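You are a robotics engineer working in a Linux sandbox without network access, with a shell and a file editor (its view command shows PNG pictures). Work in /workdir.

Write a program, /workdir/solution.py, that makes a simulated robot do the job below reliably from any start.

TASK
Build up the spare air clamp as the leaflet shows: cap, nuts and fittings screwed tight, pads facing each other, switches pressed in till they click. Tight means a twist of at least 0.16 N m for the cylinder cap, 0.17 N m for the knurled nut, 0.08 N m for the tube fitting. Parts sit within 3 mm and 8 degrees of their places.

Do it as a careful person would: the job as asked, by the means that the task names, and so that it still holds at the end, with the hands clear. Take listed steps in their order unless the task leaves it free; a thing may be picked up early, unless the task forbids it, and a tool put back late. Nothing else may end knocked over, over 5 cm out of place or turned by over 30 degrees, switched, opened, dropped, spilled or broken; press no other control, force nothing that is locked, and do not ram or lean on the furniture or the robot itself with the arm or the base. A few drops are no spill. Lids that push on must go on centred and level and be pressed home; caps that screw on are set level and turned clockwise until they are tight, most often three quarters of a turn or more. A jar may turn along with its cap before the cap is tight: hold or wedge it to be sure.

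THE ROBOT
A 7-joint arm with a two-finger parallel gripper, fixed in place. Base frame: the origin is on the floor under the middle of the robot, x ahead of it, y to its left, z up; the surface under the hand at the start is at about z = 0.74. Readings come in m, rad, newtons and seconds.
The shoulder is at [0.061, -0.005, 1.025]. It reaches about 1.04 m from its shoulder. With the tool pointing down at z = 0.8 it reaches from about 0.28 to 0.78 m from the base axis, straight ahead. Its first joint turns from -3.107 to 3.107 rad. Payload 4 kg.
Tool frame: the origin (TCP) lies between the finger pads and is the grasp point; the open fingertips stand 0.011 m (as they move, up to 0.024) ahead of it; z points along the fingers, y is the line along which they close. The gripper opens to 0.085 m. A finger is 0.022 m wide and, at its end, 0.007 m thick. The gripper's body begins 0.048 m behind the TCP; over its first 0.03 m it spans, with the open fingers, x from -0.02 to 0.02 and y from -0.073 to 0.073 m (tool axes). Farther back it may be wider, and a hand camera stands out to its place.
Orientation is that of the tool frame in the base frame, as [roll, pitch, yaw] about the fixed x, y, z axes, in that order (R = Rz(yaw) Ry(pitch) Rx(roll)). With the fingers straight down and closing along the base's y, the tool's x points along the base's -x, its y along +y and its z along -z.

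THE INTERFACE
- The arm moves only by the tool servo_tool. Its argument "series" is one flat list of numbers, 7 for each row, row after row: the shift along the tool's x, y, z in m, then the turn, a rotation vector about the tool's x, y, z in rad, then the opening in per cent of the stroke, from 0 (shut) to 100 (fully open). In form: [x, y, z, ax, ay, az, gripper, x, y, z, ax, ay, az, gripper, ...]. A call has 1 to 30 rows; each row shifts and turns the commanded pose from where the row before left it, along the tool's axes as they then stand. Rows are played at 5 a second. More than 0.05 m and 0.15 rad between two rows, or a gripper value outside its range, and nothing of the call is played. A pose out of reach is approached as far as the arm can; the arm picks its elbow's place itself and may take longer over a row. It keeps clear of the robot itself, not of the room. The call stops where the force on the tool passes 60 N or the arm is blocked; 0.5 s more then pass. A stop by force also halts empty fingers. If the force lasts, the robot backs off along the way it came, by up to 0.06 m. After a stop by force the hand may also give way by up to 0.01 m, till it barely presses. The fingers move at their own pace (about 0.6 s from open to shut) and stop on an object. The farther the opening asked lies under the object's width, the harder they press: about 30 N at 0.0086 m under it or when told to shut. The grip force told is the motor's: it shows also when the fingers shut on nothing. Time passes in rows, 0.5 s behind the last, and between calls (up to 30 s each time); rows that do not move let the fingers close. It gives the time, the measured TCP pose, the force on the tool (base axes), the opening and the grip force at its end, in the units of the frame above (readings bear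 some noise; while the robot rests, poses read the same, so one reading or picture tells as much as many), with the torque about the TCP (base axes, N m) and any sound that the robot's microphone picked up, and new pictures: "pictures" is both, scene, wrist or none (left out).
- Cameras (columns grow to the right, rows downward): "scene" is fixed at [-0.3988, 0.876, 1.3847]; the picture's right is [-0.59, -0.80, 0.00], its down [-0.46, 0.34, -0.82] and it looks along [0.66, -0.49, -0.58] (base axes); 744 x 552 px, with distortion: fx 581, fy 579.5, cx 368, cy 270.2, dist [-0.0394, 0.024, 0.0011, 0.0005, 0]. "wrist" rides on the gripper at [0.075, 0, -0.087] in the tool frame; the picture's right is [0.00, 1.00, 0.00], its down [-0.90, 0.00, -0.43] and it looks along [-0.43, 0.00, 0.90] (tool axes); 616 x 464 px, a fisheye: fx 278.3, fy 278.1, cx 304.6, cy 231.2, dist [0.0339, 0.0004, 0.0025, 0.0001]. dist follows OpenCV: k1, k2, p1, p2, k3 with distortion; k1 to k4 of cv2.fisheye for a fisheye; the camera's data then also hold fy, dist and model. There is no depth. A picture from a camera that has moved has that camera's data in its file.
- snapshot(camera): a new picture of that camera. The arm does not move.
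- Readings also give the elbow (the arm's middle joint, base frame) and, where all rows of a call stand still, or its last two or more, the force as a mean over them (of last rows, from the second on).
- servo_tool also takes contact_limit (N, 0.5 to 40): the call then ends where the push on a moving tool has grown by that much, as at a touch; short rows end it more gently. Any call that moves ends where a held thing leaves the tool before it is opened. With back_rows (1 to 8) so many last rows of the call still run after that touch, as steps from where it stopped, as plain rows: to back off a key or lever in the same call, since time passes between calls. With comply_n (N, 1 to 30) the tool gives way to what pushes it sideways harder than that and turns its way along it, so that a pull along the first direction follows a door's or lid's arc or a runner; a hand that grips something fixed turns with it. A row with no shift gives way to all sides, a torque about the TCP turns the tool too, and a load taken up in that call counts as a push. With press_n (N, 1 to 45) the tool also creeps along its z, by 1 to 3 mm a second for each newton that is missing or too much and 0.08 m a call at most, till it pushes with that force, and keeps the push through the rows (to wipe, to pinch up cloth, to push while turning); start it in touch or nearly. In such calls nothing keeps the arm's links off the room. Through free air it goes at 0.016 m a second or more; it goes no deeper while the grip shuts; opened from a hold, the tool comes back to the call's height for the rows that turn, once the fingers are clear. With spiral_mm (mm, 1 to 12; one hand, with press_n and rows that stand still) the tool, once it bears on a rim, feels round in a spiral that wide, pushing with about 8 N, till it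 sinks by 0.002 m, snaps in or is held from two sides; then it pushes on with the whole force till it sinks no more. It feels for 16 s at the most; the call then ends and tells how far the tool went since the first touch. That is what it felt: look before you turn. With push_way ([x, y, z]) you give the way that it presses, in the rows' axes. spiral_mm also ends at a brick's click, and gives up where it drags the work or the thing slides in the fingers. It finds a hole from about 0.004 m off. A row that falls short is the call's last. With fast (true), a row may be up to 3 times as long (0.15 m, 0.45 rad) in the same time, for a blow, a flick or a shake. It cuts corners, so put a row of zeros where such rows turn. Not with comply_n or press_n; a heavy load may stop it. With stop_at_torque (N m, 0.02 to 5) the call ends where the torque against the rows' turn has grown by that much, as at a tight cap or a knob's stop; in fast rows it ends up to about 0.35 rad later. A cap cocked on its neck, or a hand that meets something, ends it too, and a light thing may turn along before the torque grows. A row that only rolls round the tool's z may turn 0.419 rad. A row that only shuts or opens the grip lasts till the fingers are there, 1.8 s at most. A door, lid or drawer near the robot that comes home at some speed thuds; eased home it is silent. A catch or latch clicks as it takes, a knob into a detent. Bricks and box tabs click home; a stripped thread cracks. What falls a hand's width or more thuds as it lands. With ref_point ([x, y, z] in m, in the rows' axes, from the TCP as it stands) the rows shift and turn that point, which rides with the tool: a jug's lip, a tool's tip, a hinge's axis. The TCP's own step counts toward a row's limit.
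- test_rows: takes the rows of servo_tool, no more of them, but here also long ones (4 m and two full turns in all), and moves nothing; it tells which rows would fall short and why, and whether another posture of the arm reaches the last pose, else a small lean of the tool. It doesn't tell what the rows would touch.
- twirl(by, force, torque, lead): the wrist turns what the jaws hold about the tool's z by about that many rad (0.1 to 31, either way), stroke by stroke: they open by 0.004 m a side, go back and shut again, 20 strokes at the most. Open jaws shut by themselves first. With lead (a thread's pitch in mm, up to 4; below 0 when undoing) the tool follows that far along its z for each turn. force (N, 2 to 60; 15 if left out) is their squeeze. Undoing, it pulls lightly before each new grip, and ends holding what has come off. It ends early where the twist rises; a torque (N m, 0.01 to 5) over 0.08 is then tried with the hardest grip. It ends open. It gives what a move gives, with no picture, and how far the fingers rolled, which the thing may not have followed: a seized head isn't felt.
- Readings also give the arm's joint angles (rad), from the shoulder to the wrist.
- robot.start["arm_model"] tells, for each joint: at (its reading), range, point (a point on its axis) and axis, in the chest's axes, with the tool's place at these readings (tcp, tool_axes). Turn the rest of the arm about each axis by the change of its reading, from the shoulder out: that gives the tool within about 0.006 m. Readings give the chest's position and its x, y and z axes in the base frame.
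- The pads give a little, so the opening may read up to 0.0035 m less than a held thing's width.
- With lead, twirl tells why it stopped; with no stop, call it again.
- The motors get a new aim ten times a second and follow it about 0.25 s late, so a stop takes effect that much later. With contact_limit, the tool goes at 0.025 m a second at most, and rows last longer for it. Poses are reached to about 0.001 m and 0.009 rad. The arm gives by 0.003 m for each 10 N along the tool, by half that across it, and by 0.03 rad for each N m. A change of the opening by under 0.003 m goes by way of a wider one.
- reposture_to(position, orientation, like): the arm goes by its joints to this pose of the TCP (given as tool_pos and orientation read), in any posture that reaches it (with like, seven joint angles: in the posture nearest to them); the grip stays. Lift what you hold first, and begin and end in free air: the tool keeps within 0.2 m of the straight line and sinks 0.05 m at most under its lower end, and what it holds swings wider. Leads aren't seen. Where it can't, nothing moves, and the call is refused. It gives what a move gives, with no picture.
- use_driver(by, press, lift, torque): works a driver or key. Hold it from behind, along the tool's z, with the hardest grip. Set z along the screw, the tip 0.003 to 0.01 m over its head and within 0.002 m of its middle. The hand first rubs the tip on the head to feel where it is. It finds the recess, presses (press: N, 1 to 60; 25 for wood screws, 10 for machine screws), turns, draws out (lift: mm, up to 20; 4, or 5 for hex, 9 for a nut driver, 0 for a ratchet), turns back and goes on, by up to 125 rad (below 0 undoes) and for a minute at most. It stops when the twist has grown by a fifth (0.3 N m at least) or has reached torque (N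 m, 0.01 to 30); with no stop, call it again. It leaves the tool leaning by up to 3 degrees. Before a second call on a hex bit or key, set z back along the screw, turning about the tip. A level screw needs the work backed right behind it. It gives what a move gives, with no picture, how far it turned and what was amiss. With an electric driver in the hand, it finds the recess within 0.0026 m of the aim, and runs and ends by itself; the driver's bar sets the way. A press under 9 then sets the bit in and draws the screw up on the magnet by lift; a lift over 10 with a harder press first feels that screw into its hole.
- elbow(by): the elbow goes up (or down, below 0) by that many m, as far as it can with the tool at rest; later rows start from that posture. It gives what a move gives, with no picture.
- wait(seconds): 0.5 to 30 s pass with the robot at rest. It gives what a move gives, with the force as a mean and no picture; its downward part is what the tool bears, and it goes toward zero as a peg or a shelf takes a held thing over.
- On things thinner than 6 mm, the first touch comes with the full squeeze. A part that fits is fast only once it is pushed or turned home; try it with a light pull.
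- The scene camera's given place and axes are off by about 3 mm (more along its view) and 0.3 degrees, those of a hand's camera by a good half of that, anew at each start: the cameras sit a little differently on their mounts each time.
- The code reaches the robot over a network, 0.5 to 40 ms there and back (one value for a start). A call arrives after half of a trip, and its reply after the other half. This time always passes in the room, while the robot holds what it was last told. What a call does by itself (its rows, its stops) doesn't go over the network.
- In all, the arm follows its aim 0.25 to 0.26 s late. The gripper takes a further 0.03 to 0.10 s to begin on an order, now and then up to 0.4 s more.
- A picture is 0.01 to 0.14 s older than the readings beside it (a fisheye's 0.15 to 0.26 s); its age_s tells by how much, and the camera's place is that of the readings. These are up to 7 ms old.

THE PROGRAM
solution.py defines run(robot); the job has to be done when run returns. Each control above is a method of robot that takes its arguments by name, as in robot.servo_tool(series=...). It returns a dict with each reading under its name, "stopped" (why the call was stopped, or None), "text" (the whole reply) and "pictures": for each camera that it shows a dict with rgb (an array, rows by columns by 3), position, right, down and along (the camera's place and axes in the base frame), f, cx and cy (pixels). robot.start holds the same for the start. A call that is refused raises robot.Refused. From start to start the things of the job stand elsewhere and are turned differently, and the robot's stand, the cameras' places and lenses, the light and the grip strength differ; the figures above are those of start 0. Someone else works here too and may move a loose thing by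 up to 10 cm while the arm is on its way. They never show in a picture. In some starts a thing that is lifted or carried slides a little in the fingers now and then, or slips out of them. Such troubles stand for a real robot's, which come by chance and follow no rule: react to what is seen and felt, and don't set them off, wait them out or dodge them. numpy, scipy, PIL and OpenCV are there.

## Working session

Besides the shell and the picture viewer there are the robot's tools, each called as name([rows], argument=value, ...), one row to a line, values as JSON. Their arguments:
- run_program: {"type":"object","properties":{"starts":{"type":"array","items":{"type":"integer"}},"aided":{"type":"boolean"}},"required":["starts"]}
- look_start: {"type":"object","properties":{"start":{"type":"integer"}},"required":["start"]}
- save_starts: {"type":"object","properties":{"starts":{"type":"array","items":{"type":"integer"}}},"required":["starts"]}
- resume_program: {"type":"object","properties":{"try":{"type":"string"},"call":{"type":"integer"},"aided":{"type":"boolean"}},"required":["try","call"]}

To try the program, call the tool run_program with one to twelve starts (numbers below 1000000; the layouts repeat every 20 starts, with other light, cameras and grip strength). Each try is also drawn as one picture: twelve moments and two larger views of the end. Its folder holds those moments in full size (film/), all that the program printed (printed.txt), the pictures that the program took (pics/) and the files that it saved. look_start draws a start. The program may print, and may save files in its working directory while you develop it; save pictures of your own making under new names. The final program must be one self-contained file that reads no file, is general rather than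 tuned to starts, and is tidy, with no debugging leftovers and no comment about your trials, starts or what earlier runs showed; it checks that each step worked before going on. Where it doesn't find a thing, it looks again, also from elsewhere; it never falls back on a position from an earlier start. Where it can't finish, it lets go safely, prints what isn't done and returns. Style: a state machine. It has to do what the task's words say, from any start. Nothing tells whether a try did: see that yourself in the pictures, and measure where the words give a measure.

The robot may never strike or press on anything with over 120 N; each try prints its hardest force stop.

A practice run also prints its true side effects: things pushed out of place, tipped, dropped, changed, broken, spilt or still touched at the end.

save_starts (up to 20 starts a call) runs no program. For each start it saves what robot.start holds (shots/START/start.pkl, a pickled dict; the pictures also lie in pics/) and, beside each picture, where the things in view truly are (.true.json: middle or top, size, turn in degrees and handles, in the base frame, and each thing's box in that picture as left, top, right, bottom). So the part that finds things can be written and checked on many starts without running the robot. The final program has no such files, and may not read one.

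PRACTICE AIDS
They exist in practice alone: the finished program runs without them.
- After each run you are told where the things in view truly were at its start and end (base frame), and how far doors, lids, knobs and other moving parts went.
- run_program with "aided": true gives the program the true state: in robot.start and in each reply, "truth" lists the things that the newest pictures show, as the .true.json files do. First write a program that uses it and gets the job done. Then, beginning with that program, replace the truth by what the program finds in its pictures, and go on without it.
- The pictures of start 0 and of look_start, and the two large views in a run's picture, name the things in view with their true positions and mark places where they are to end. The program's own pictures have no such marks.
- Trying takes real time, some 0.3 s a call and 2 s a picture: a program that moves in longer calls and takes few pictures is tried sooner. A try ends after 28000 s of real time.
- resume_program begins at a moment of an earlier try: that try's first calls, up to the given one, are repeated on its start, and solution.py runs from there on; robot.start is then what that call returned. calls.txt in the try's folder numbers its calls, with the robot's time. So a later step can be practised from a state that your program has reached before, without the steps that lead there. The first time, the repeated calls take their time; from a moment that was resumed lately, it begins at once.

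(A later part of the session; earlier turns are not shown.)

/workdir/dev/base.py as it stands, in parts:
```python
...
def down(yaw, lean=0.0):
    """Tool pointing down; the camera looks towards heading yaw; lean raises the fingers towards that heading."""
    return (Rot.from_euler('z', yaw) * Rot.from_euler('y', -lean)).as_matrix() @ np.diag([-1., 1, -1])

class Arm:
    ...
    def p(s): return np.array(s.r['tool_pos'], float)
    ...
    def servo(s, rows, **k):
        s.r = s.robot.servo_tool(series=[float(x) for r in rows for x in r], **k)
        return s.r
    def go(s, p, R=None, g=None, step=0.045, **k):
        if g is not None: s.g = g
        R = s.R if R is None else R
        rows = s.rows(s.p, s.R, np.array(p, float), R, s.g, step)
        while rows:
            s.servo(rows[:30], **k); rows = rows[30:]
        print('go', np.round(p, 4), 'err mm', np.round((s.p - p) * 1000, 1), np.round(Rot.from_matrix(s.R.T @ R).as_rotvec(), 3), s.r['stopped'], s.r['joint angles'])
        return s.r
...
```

run_program(starts=[19], aided=true)

```text
start 19: the program ran to its end; ended at 147 s after 113 calls; force stops 0; side effects: none; picture: runs/004_start19/film.png
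truly, at the start (base frame, m): brass piston middle [0.499, 0.544, 0.765], turned -160.0 degrees; piston spring middle [0.413, 0.204, 0.747], turned -83.0 degrees; clamp jaw middle [0.552, 0.461, 0.767], turned -115.0 degrees; grip pad middle [0.468, 0.084, 0.759], turned -92.0 degrees; clamp jaw middle [0.402, 0.361, 0.767], turned 172.0 degrees; grip pad middle [0.378, 0.004, 0.759], turned -155.0 degrees; cylinder cap middle [0.518, 0.138, 0.747], turned 82.0 degrees; knurled nut middle [0.523, 0.011, 0.747], turned -166.0 degrees; tube fitting middle [0.627, 0.085, 0.755], turned 80.0 degrees; reed switch middle [0.37, 0.197, 0.759], turned -90.0 degrees; knurled nut middle [0.607, 0.151, 0.747], turned -50.0 degrees; tube fitting middle [0.313, 0.28, 0.755], turned -99.0 degrees; reed switch middle [0.37, 0.157, 0.759], turned -90.0 degrees; red plug middle [0.518, -0.101, 0.746], turned -90.0 degrees; red lead middle [0.411, -0.123, 0.743]; leaflet middle [0.776, 0.274, 0.873], turned -88.0 degrees
truly, at the end (base frame, m): brass piston middle [0.499, 0.544, 0.765], turned -160.0 degrees; piston spring middle [0.413, 0.204, 0.747], turned -83.0 degrees; clamp jaw middle [0.552, 0.461, 0.767], turned -115.0 degrees; grip pad middle [0.468, 0.084, 0.759], turned -92.0 degrees; clamp jaw middle [0.402, 0.361, 0.767], turned 172.0 degrees; grip pad middle [0.378, 0.004, 0.759], turned -155.0 degrees; cylinder cap middle [0.518, 0.138, 0.747], turned 82.0 degrees; knurled nut middle [0.523, 0.011, 0.747], turned -166.0 degrees; tube fitting middle [0.627, 0.085, 0.755], turned 80.0 degrees; reed switch middle [0.37, 0.197, 0.759], turned -90.0 degrees; knurled nut middle [0.607, 0.151, 0.747], turned -50.0 degrees; tube fitting middle [0.313, 0.28, 0.755],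 turned -99.0 degrees; reed switch middle [0.37, 0.157, 0.759], turned -90.0 degrees; red lead middle [0.411, -0.123, 0.743]; red plug middle [0.518, -0.101, 0.746], turned -90.0 degrees; red plug middle [0.518, -0.145, 0.746], turned -90.0 degrees
 [ 0.    -0.002 -0.   ] None [-0.817, 0.705, -1.236, 2.222, 1.723, 0.714, 1.553]
go [0.5667 0.011  0.835 ] err mm [ 0.3 -0.1  2.3] [-0.002  0.001  0.002] None [-0.483, 1.136, -1.176, 1.316, 0.913, 1.494, 2.482]
go [0.567  0.0109 0.9   ] err mm [ 1.   0.9 -1.6] [-0.     0.002 -0.   ] None [-0.478, 1.063, -1.227, 1.241, 0.862, 1.611, 2.513]
go [0.627 0.085 0.9  ] err mm [-0.8  1.2 -1.2] [-0.002 -0.005 -0.002] None [-0.33, 1.047, -1.194, 1.206, 0.942, 1.457, 2.405]
go [0.6262 0.0862 0.9   ] err mm [ 0.2 -0.4  0.6] [ 0.003  0.001 -0.   ] None [-0.333, 1.045, -1.197, 1.206, 0.941, 1.457, 2.409]
go [0.6437 0.085  0.835 ] err mm [-0.6 -2.8  1.5] [-0.006  0.001 -0.003] None [-0.401, 0.906, -0.958, 1.925, 1.808, 0.761, 1.47]
go [0.6431 0.0822 0.9   ] err mm [-0.4  1.8 -0.9] [0.001 0.    0.002] None [-0.44, 0.78, -1.023, 1.876, 1.56, 0.752, 1.677]
go [0.6707 0.085  0.835 ] err mm [2.2 0.  1.2] [ 0.    -0.001  0.005] None [-0.134, 1.278, -1.1, 0.695, 0.932, 1.691, 2.669]
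go [0.6729 0.085  0.9   ] err mm [-2.8 -1.3 -0.9] [-0.     0.002  0.   ] None [-0.106, 1.204, -1.098, 0.606, 0.897, 1.803, 2.707]
go [0.37  0.197 0.9  ] err mm [ 0.5 -0.3 -1.3] [-0.004 -0.002 -0.007] None [-0.271, 0.745, -1.328, 1.957, 0.813, 1.133, 1.735]
go [0.3705 0.1967 0.9   ] err mm [1.6 0.3 0.6] [-0.    -0.002  0.   ] None [-0.272, 0.745, -1.332, 1.948, 0.808, 1.14, 1.742]
go [0.3867 0.197  0.835 ] err mm [-1.3 -0.2  0.6] [0.    0.004 0.001] None [0.25, 0.698, -0.932, 2.468, 1.784, 1.045, 0.522]
go [0.3854 0.1968 0.9   ] err mm [0.6 1.8 0.2] [0.    0.002 0.002] None [0.106, 0.452, -1.047, 2.388, 1.496, 0.902, 0.852]
go [0.4137 0.197  0.835 ] err mm [-0.2 -0.6  0.3] [ 0.008 -0.004 -0.002] None [-0.241, 1.051, -1.271, 1.742, 0.867, 1.272, 1.873]
go [0.4135 0.1964 0.9   ] err mm [-0.3 -0.2  0. ] [ 0.     0.005 -0.002] None [-0.265, 0.951, -1.346, 1.676, 0.763, 1.386, 1.92]
go [0.37   0.1759 0.835 ] err mm [ 0.8 -0.4  0.1] [-0.     0.004  0.01 ] None [0.377, 0.784, -0.668, 1.81, 0.756, 1.286, 0.14]
go [0.3708 0.1755 0.9   ] err mm [0.5 0.9 0.9] [ 0.001 -0.    -0.003] None [0.337, 0.674, -0.733, 1.747, 0.681, 1.422, 0.232]
go [0.3448 0.197  0.835 ] err mm [-1.6 -0.2 -0.2] [-0.002  0.003 -0.001] None [0.14, 0.7, -0.468, 1.805, 0.096, 1.045, -0.623]
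go [0.3432 0.1968 0.9   ] err mm [ 1.  -0.6  0.7] [-0.003 -0.005  0.003] None [0.101, 0.585, -0.52, 1.742, 0.061, 1.215, -0.621]
go [0.37  0.197 0.9  ] err mm [-0.6 -0.7 -1.6] [-0.004  0.003  0.002] None [-0.099, 0.503, -0.92, 1.965, 0.501, 0.923, 0.497]
```

```bash
cd /workdir; cat > dev/util.py <<'EOF'
import cv2, numpy as np, pickle, glob
def load(run):
    return [pickle.load(open(f, 'rb')) for f in sorted(glob.glob(f'/workdir/runs/{run}*/snap*.pkl'))]
def proj(p, X):
    X = np.atleast_2d(X) - p['position']
    x, y, z = X @ p['right'], X @ p['down'], X @ p['along']
    r = np.hypot(x, y) + 1e-12; t = np.arctan2(r, z); k = p['dist']
    d = t * (1 + k[0]*t**2 + k[1]*t**4 + k[2]*t**6 + k[3]*t**8)
    return np.stack([p['cx'] + p['f'] * d * x / r, p['cy'] + p['fy'] * d * y / r], -1)
def virt(p, c, half, n=500, up=(0, 0, 1)):
    """pinhole re-rendering centred on c; half = half width in m at c"""
    c = np.array(c, float); z = c - p['position']; z /= np.linalg.norm(z)
    x = -p['right'] + z * (p['right'] @ z); x /= np.linalg.norm(x); y = np.cross(z, x)
    half = np.broadcast_to(half, 2); m = int(n * half[1] / half[0])
    u, v = np.meshgrid(np.linspace(-half[0], half[0], n), np.linspace(-half[1], half[1], m))
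    uv = proj(p, (c + u[..., None] * x + v[..., None] * y).reshape(-1, 3)).astype(np.float32).reshape(m, n, 2)
    return cv2.remap(p['rgb'][..., ::-1].copy(), uv[..., 0], uv[..., 1], cv2.INTER_CUBIC)
def tile(ims, cols, name):
    h = max(i.shape[0] for i in ims); w = max(i.shape[1] for i in ims)
    ims = [cv2.copyMakeBorder(i, 0, h - i.shape[0], 0, w - i.shape[1], cv2.BORDER_CONSTANT) for i in ims]
    while len(ims) % cols: ims.append(np.zeros_like(ims[0]))
    cv2.imwrite(f'/workdir/v/{name}.png', np.vstack([np.hstack(ims[i:i + cols]) for i in range(0, len(ims), cols)]))
EOF
cd dev; python3 -c "
from util import *
S=load('004')
print([(i,s['tag']) for i,s in enumerate(S)])
tile([virt(s,[0.545,0.265,0.77],(0.13,0.1),800) for s in [S[1],S[3],S[5],S[0]]],2,'a')
T={}
for t in S[0]['truth']+S[20]['truth']+S[13]['truth']: T.setdefault(t['name'],[]).append(t['centre'])
C={'brass piston':[0.499, 0.544, 0.765],'piston spring':[0.413, 0.204, 0.747],'clamp jaw':[0.552, 0.461, 0.767],'grip pad':[0.468, 0.084, 0.759],'cylinder cap':[0.518, 0.138, 0.747],'knurled nut':[0.523, 0.011, 0.747],'tube fitting':[0.627, 0.085, 0.755],'reed switch':[0.37, 0.197, 0.759]}
H={'brass piston':.032,'piston spring':.018,'clamp jaw':.045,'grip pad':.03,'cylinder cap':.03,'knurled nut':.018,'tube fitting':.02,'reed switch':.025}
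tile([virt(s,C[s['tag']],H[s['tag']],300) for s in S[12:]],6,'b')
"
```

```text
[(0, 'fix'), (1, 'fix'), (2, 'fix'), (3, 'fix'), (4, 'fix'), (5, 'fix'), (6, 'fix'), (7, 'fix'), (8, 'fixnear'), (9, 'fixnear'), (10, 'fixnear'), (11, 'fixnear'), (12, 'brass piston'), (13, 'brass piston'), (14, 'piston spring'), (15, 'piston spring'), (16, 'clamp jaw'), (17, 'clamp jaw'), (18, 'clamp jaw'), (19, 'clamp jaw'), (20, 'grip pad'), (21, 'grip pad'), (22, 'grip pad'), (23, 'grip pad'), (24, 'cylinder cap'), (25, 'cylinder cap'), (26, 'knurled nut'), (27, 'knurled nut'), (28, 'tube fitting'), (29, 'tube fitting'), (30, 'reed switch'), (31, 'reed switch'), (32, 'reed switch'), (33, 'reed switch')]
```

View /workdir/v/a.png

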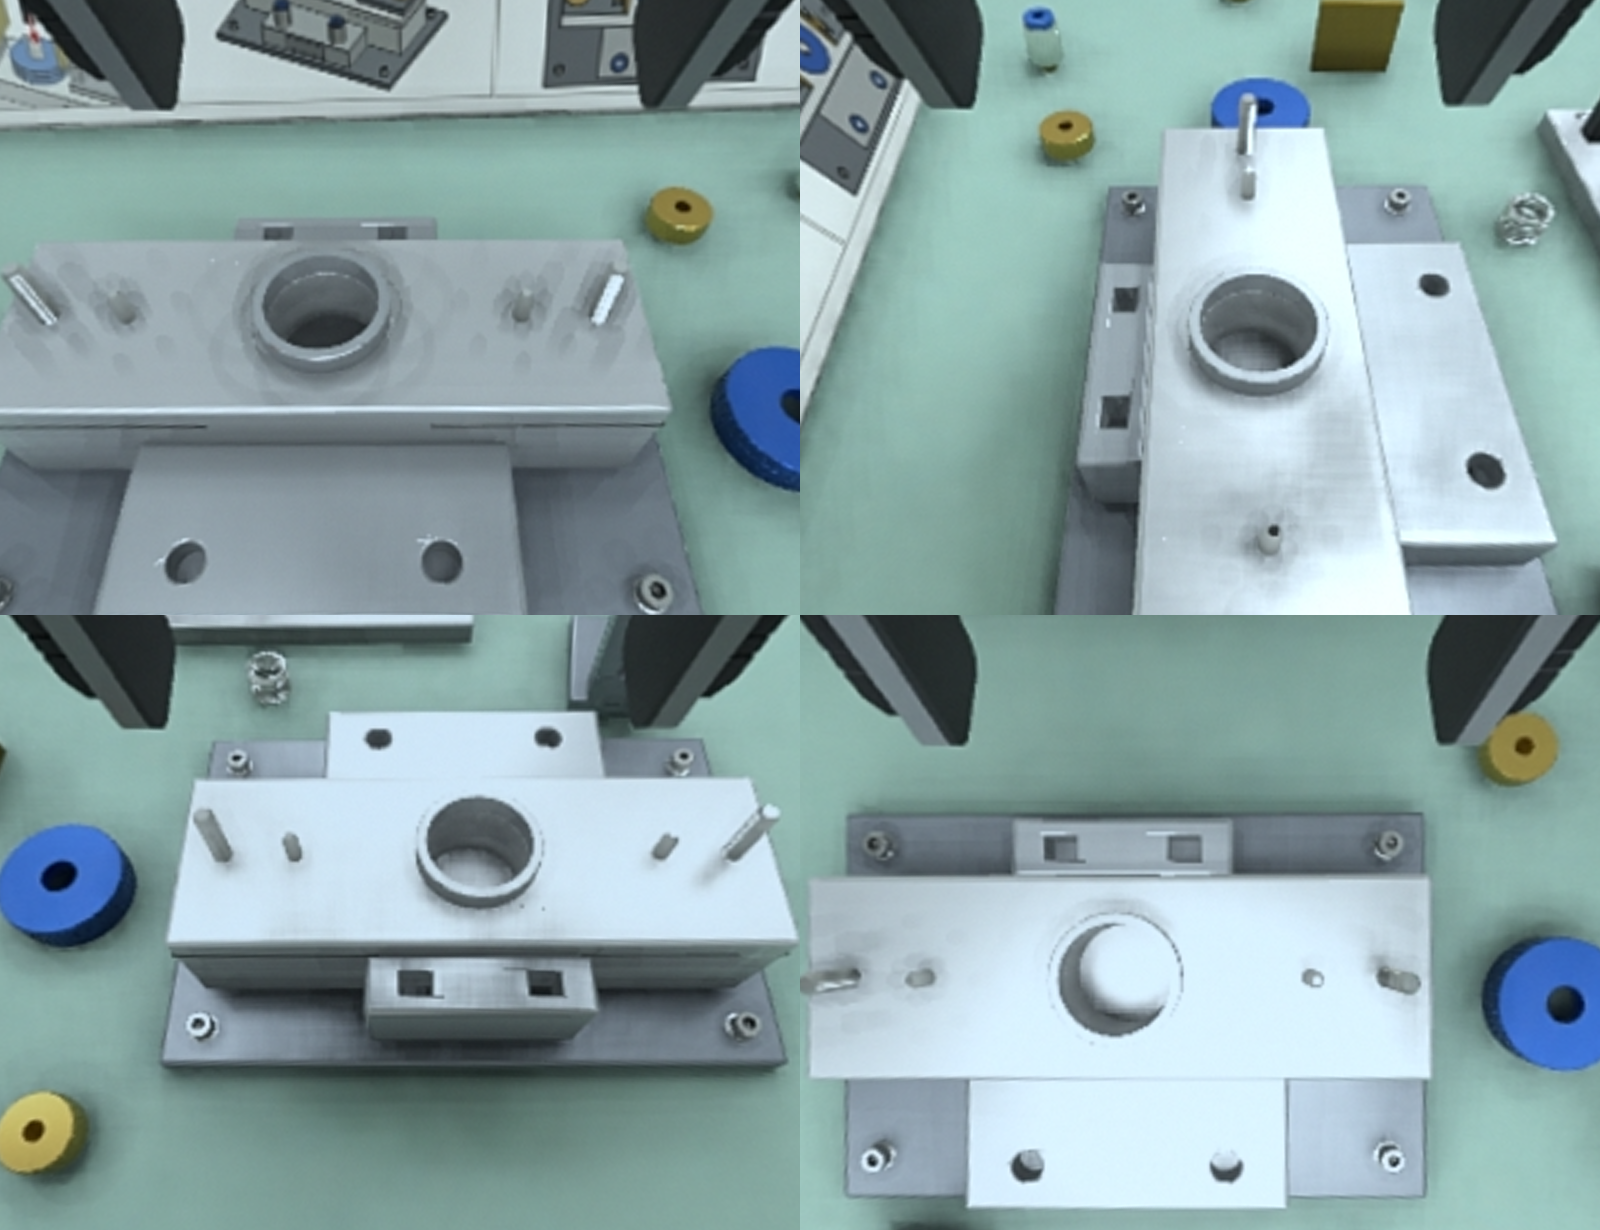

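View /workdir/v/b.png

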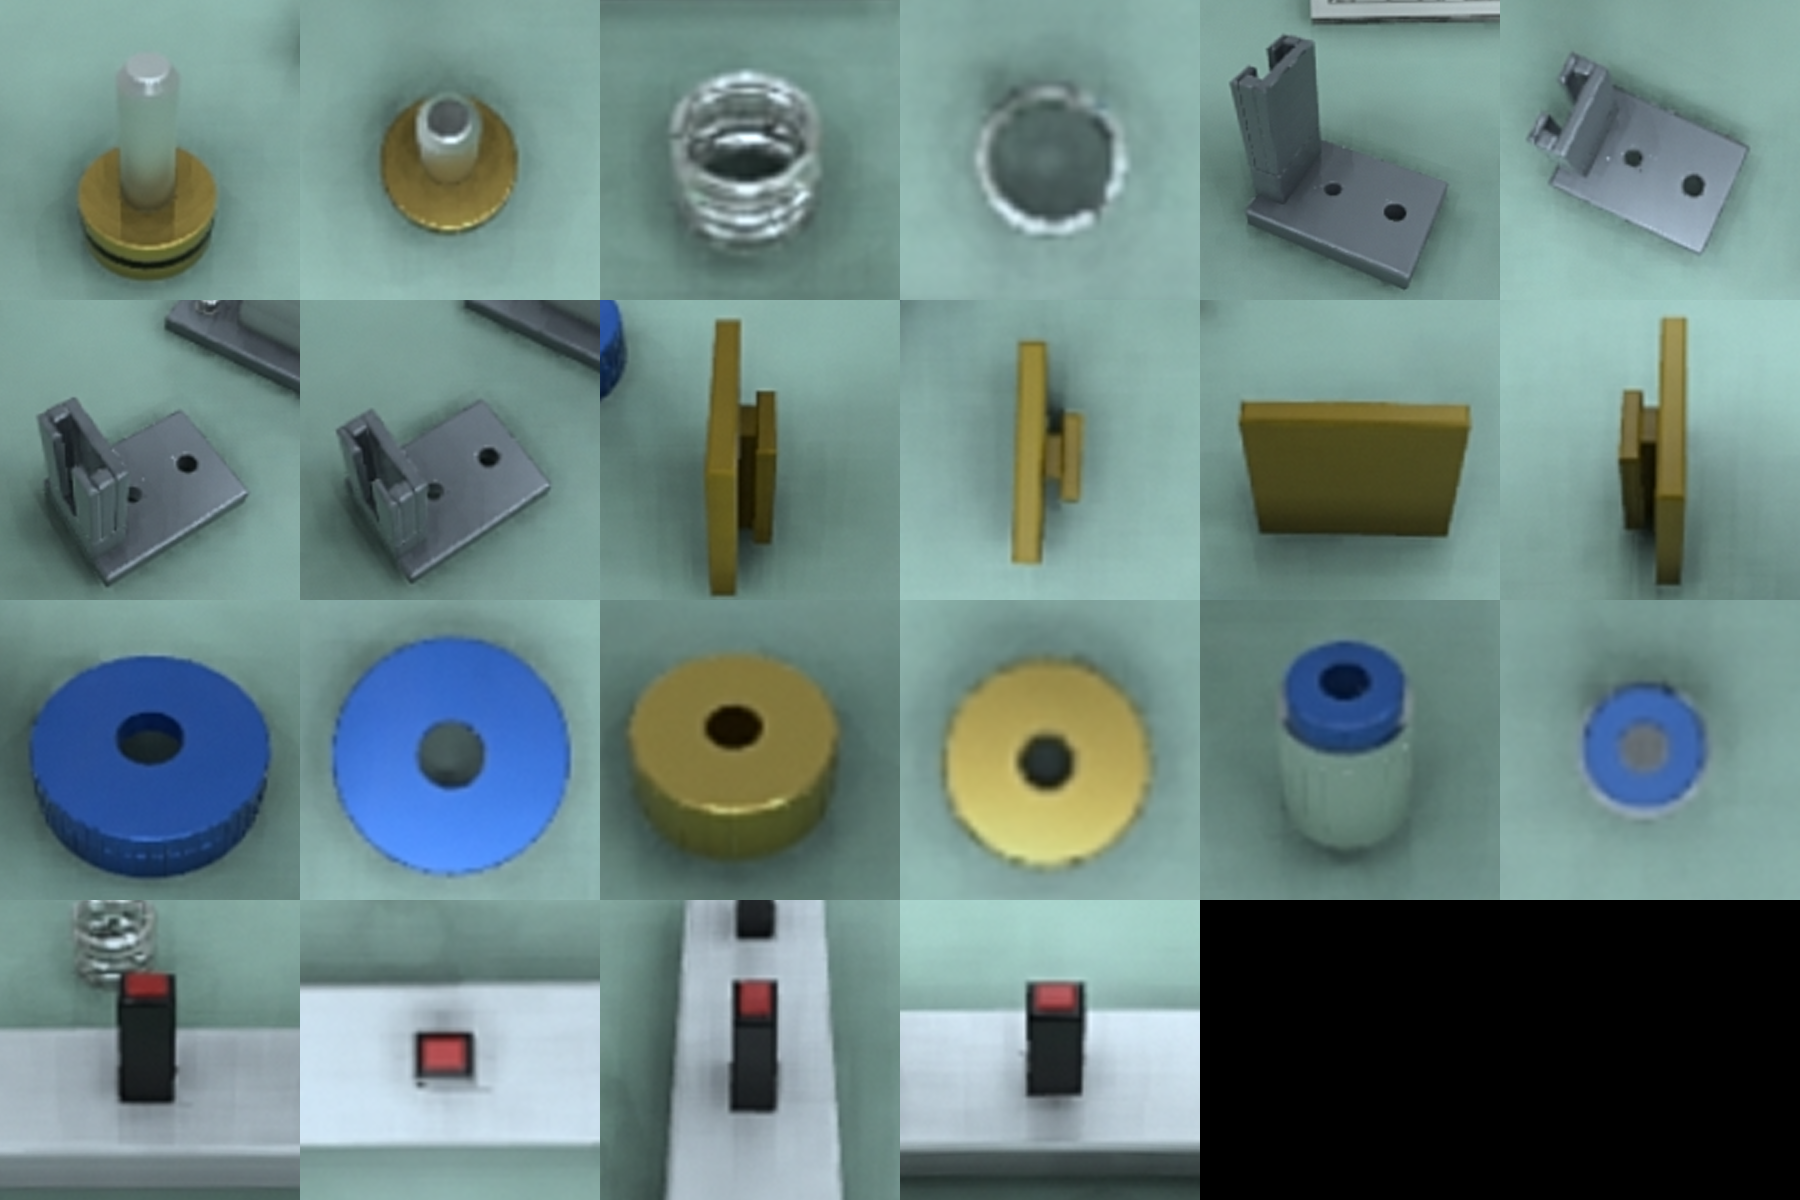

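```bash
cd /workdir/dev; cat >> util.py <<'EOF'
def vray(p, c, half, n, uv):
    c = np.array(c, float); z = c - p['position']; z /= np.linalg.norm(z)
    x = -p['right'] + z * (p['right'] @ z); x /= np.linalg.norm(x); y = np.cross(z, x)
    half = np.broadcast_to(half, 2); m = int(n * half[1] / half[0])
    q = c + x * half[0] * (2 * uv[0] / (n - 1) - 1) + y * half[1] * (2 * uv[1] / (m - 1) - 1)
    d = q - p['position']; return p['position'], d / np.linalg.norm(d)
def tri(rays):
    A = sum(np.eye(3) - np.outer(d, d) for o, d in rays); b = sum((np.eye(3) - np.outer(d, d)) @ o for o, d in rays)
    X = np.linalg.solve(A, b)
    return X, max(np.linalg.norm(np.cross(X - o, d)) for o, d in rays)
EOF
python3 -c "
from util import *
np.set_printoptions(precision=1,suppress=True)
S=load('004')
P={'body+-':{1:(622,240),5:(166,945),0:(1430,877),3:(1162,130)},'body--':{1:(671,408),5:(196,779),0:(1431,1078),3:(1324,128)},'body++':{1:(38,243),5:(797,941),0:(810,879)},
'blk--':{5:(330,713),0:(1287,1206),3:(1459,243)},'blk-+':{5:(597,712),0:(968,1207),3:(1556,541)},
'port-':{1:(441,562),3:(1434,285),5:(378,738),0:(1226,1165)},'port+':{1:(186,562),3:(1486,470),5:(548,737),0:(1028,1165)},
'rail+-':{1:(435,218),3:(1100,264),5:(363,1012),0:(1233,821)},'rail++':{1:(238,219),3:(1078,463),5:(598,1010),0:(1014,821)},
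'pock-':{3:(1126,299),5:(416,983),0:(1185,848)},'pock+':{3:(1114,411),5:(546,983),0:(1060,849)},
'pl+-':{3:(1109,187),5:(162,1063),0:(1423,815)},'pl++':{5:(787,1061),0:(847,815)},'pl--':{3:(1430,186),5:(213,741),0:(1427,1194)},
'boss':{1:(321,304),3:(1258,324),5:(480,843),0:(1115,975)},'stud':{1:(617,268),3:(1247,97),5:(203,814),0:(1412,983)},'dowel':{3:(1247,163),5:(290,836),0:(1317,979)},
'bolt+-':{3:(1132,198),5:(200,1024),0:(1391,843)},'bolt--':{3:(1401,195),5:(237,759),0:(1393,1160)}}
R={}
for k,v in P.items():
    R[k]=tri([vray(S[i],[0.545,0.265,0.77],(0.13,0.1),800,(u[0]%800,u[1]%615)) for i,u in v.items()])
print(R['boss'][0]*1000)
for k,(X,e) in R.items(): print(k,(X-[*R['boss'][0][:2],0.74])*1000,round(e*1000,1))
for s in S[:12]:
    print(np.round(s['R'].T@(s['position']-s['tool_pos'])*1000,2).tolist(), np.round(s['R'].T@s['along'],4).tolist(), s['age_s'])
J=[0.552, 0.461, 0.767]
P={'base top far-right':{16:(1447,186),17:(1747,147),18:(247,493),19:(550,485)},'base top near-right':{16:(1410,275),17:(1703,252),18:(181,410),19:(483,401)},
'hole big':{16:(1395,212),17:(1693,185),18:(187,464),19:(489,457)},'hole small':{16:(1333,189),17:(1633,158),18:(133,495),19:(434,491)}}
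for k,v in P.items():
    X,e=tri([vray(S[i],J,0.045,300,(u[0]%300,u[1]%300)) for i,u in v.items()])
    a=np.radians(-115); M=np.array([[np.cos(a),np.sin(a),0],[-np.sin(a),np.cos(a),0],[0,0,1]])
    print(k,M@(X-[0.552,0.461,0.74])*1000,e*1000)
tile([virt(S[i],[0.56,0.478,0.785],0.022,450) for i in (16,17,18,19)]+[virt(S[i],[0.468, 0.084, 0.765],0.027,450) for i in (20,21,22,23)],4,'a')
"
```

```text
[529.3 288.3 793.6]
body+- [ 29.8 -92.5  46. ] 1.4
body-- [-29.7 -92.1  47.3] 1.5
body++ [28.7 92.4 46.2] 1.4
blk-- [-76.1 -51.7  28.4] 1.0
blk-+ [-75.1  51.3  30.5] 1.9
port- [-62.8 -32.7  29.1] 1.2
port+ [-62.8  31.6  29.1] 1.4
rail+- [ 47.9 -34.3  38.1] 1.1
rail++ [47.2 33.7 38.8] 1.3
pock- [ 38.9 -18.7  39.4] 1.1
pock+ [38.9 19.6 40.1] 1.1
pl+- [  55.7 -103.9    6. ] 1.4
pl++ [ 55.  106.5   4.7] 0.4
pl-- [ -83.3 -105.7    4.7] 1.5
boss [ 0.   0.  53.6] 1.5
stud [ -0.1 -78.9  69.2] 1.2
dowel [  0.8 -55.7  60.8] 1.7
bolt+- [ 44.3 -90.4  12.7] 1.1
bolt-- [-66.6 -91.   13.4] 1.3
[75.24, 0.41, -86.89] [-0.4315, -0.002, 0.9021] 0.171
[75.38, 0.57, -87.14] [-0.4317, -0.0005, 0.902] 0.189
[75.26, -0.39, -86.99] [-0.4315, 0.0004, 0.9021] 0.179
[76.21, -0.87, -87.11] [-0.4314, 0.0014, 0.9021] 0.184
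[74.74, -0.42, -87.23] [-0.4304, 0.0014, 0.9027] 0.164
[74.58, -0.27, -87.11] [-0.4302, -0.0002, 0.9027] 0.17
[74.33, 0.35, -87.37] [-0.4297, 0.0001, 0.903] 0.17
[74.13, 0.33, -86.99] [-0.4295, 0.0007, 0.903] 0.18
[75.59, 0.25, -87.0] [-0.4302, -0.0009, 0.9028] 0.163
[75.23, 0.06, -87.25] [-0.4309, -0.0002, 0.9024] 0.194
[75.37, 0.63, -87.41] [-0.4324, 0.0001, 0.9016] 0.191
[75.29, 0.52, -87.03] [-0.4298, 0.0002, 0.903] 0.194
base top far-right [ 24.7 -10.   23.9] 23.121232012945278
base top near-right [23.4 -6.5 19.9] 19.16396660570809
hole big [16.4 -1.7  6.1] 0.8990854976778756
hole small [-5.9 -1.7  6.1] 0.9531601596560201
```

View /workdir/v/a.png

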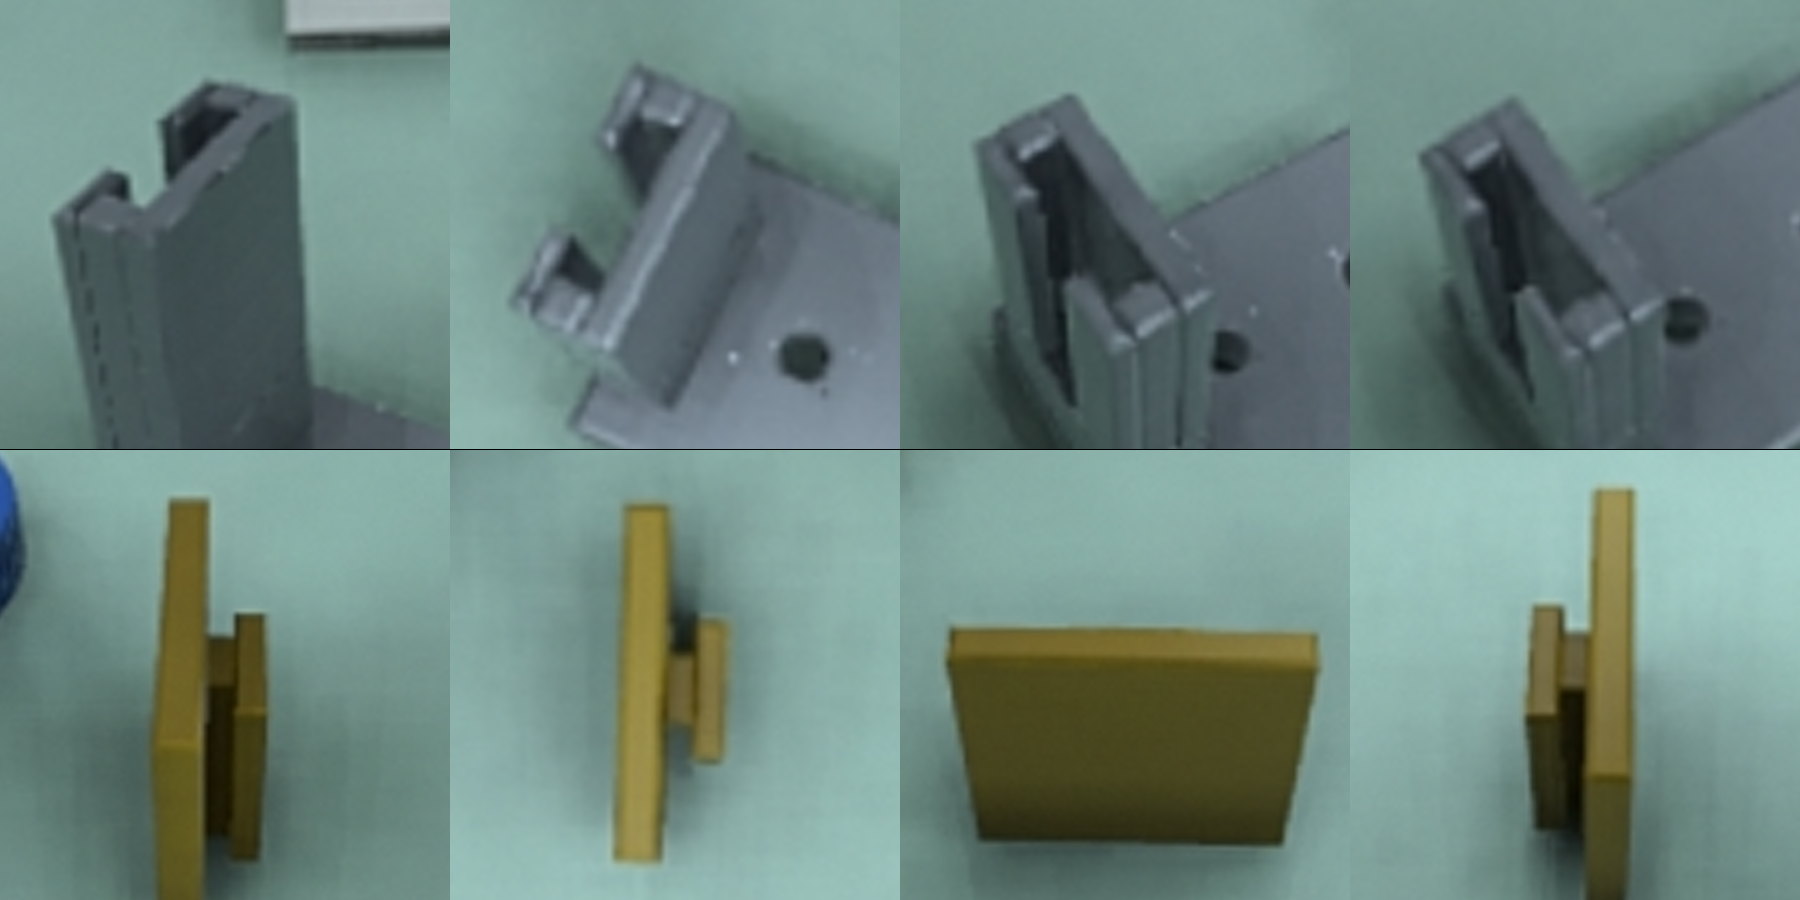

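```bash
cd /workdir; cat > dev/e3.py <<'EOF'
def run(robot):
    np.set_printoptions(precision=2, suppress=True, linewidth=200)
    a = Arm(robot)
    T = robot.start['truth']
    t0 = time.time()
    print('wall', time.strftime('%X'))
    def show(tag, ref):
        print(tag, 't', a.r['t'], (a.p - ref) * 1000, a.r['orientation'], a.r['ft_force'], a.r['ft_torque'], a.r['opening'], a.r['finger_force'], a.r['stopped'], 'wall %.1f' % (time.time() - t0))
    def cam():
        p = robot.snapshot(camera='wrist')['pictures']['wrist']
        print('   cam', a.R.T @ (p['position'] - a.p) * 1000, np.round(a.R.T @ p['along'], 4).tolist(), 'wall %.1f' % (time.time() - t0))
    c = np.array([t['centre'] for t in T if 'lead' not in t['name']])
    sw = np.mean([t['centre'] for t in T if t['name'] == 'reed switch'], 0)
    yaw = np.radians([t['yaw'] for t in T if t['name'] == 'reed switch'][0] + 90)
    f = np.array([np.cos(yaw), np.sin(yaw), 0]); l = np.array([-np.sin(yaw), np.cos(yaw), 0])
    cand = [sw + f * u + l * v for u in np.arange(0, 0.22, 0.02) for v in (-0.15, -0.1, 0.27, 0.3, 0.33)]
    q = max(cand, key=lambda q: np.linalg.norm(c - q, axis=1).min())
    ref = np.array([q[0], q[1], 0.9])
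    a.go(ref, down(yaw - 0.5)); show('end', ref); cam()
    for i in range(3):
        a.r = robot.wait(seconds=0.5); show('wait', ref)
    cam()
    for i in range(3):
        a.servo([[0] * 6 + [100]], pictures='none'); show('zero', ref)
    for d in (0.0002,) * 5 + (-0.0002,) * 5 + (0.001, 0.001, -0.001, -0.001):
        a.servo([[d, 0, 0, 0, 0, 0, 100]]); show('step %g' % d, ref)
    for d in (0.003,) * 3 + (-0.003,) * 3:
        a.servo([[0, 0, 0, 0, d, 0, 100]]); show('turn %g' % d, ref)
    for k in range(2):
        a.servo([[0.04, 0, 0, 0, 0, 0, 100]] * 2 + [[0] * 6 + [100]] * 2); show('out', ref)
        a.servo([[-0.04, 0, 0, 0, 0, 0, 100]] * 2 + [[0] * 6 + [100]] * 2); show('back', ref); cam()
    ref[2] = 0.74
    for g in (100, 60, 30, 0):
        a.go(ref + [0, 0, 0.032], down(yaw - 0.5), g=g)
        a.servo([[0] * 6 + [g]] * 3); show('g %d' % g, ref)
        a.servo([[0, 0, 0.001, 0, 0, 0, g]] * 26, contact_limit=3); show('touch', ref)
        print(a.r['text'].split('\n')[0], '|', a.r['text'].split('\n')[-1])
        a.r = robot.wait(seconds=0.5); show('wait', ref)
        a.servo([[0, 0, 0.002, 0, 0, 0, g]] + [[0] * 6 + [g]] * 3); show('push 2', ref)
        a.servo([[0, 0, 0.002, 0, 0, 0, g]] + [[0] * 6 + [g]] * 3); show('push 2', ref)
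    a.go(ref + [0, 0, 0.12])
    print(robot.test_rows(series=[0, 0, 0, 0, 0, -3, 0]))
    print(robot.test_rows(series=[0, 0, 0, 0, 0, 3, 0]))
    print('wall', time.strftime('%X'))
EOF
cat dev/base.py dev/e3.py > solution.py
```

```text
(no output)
```

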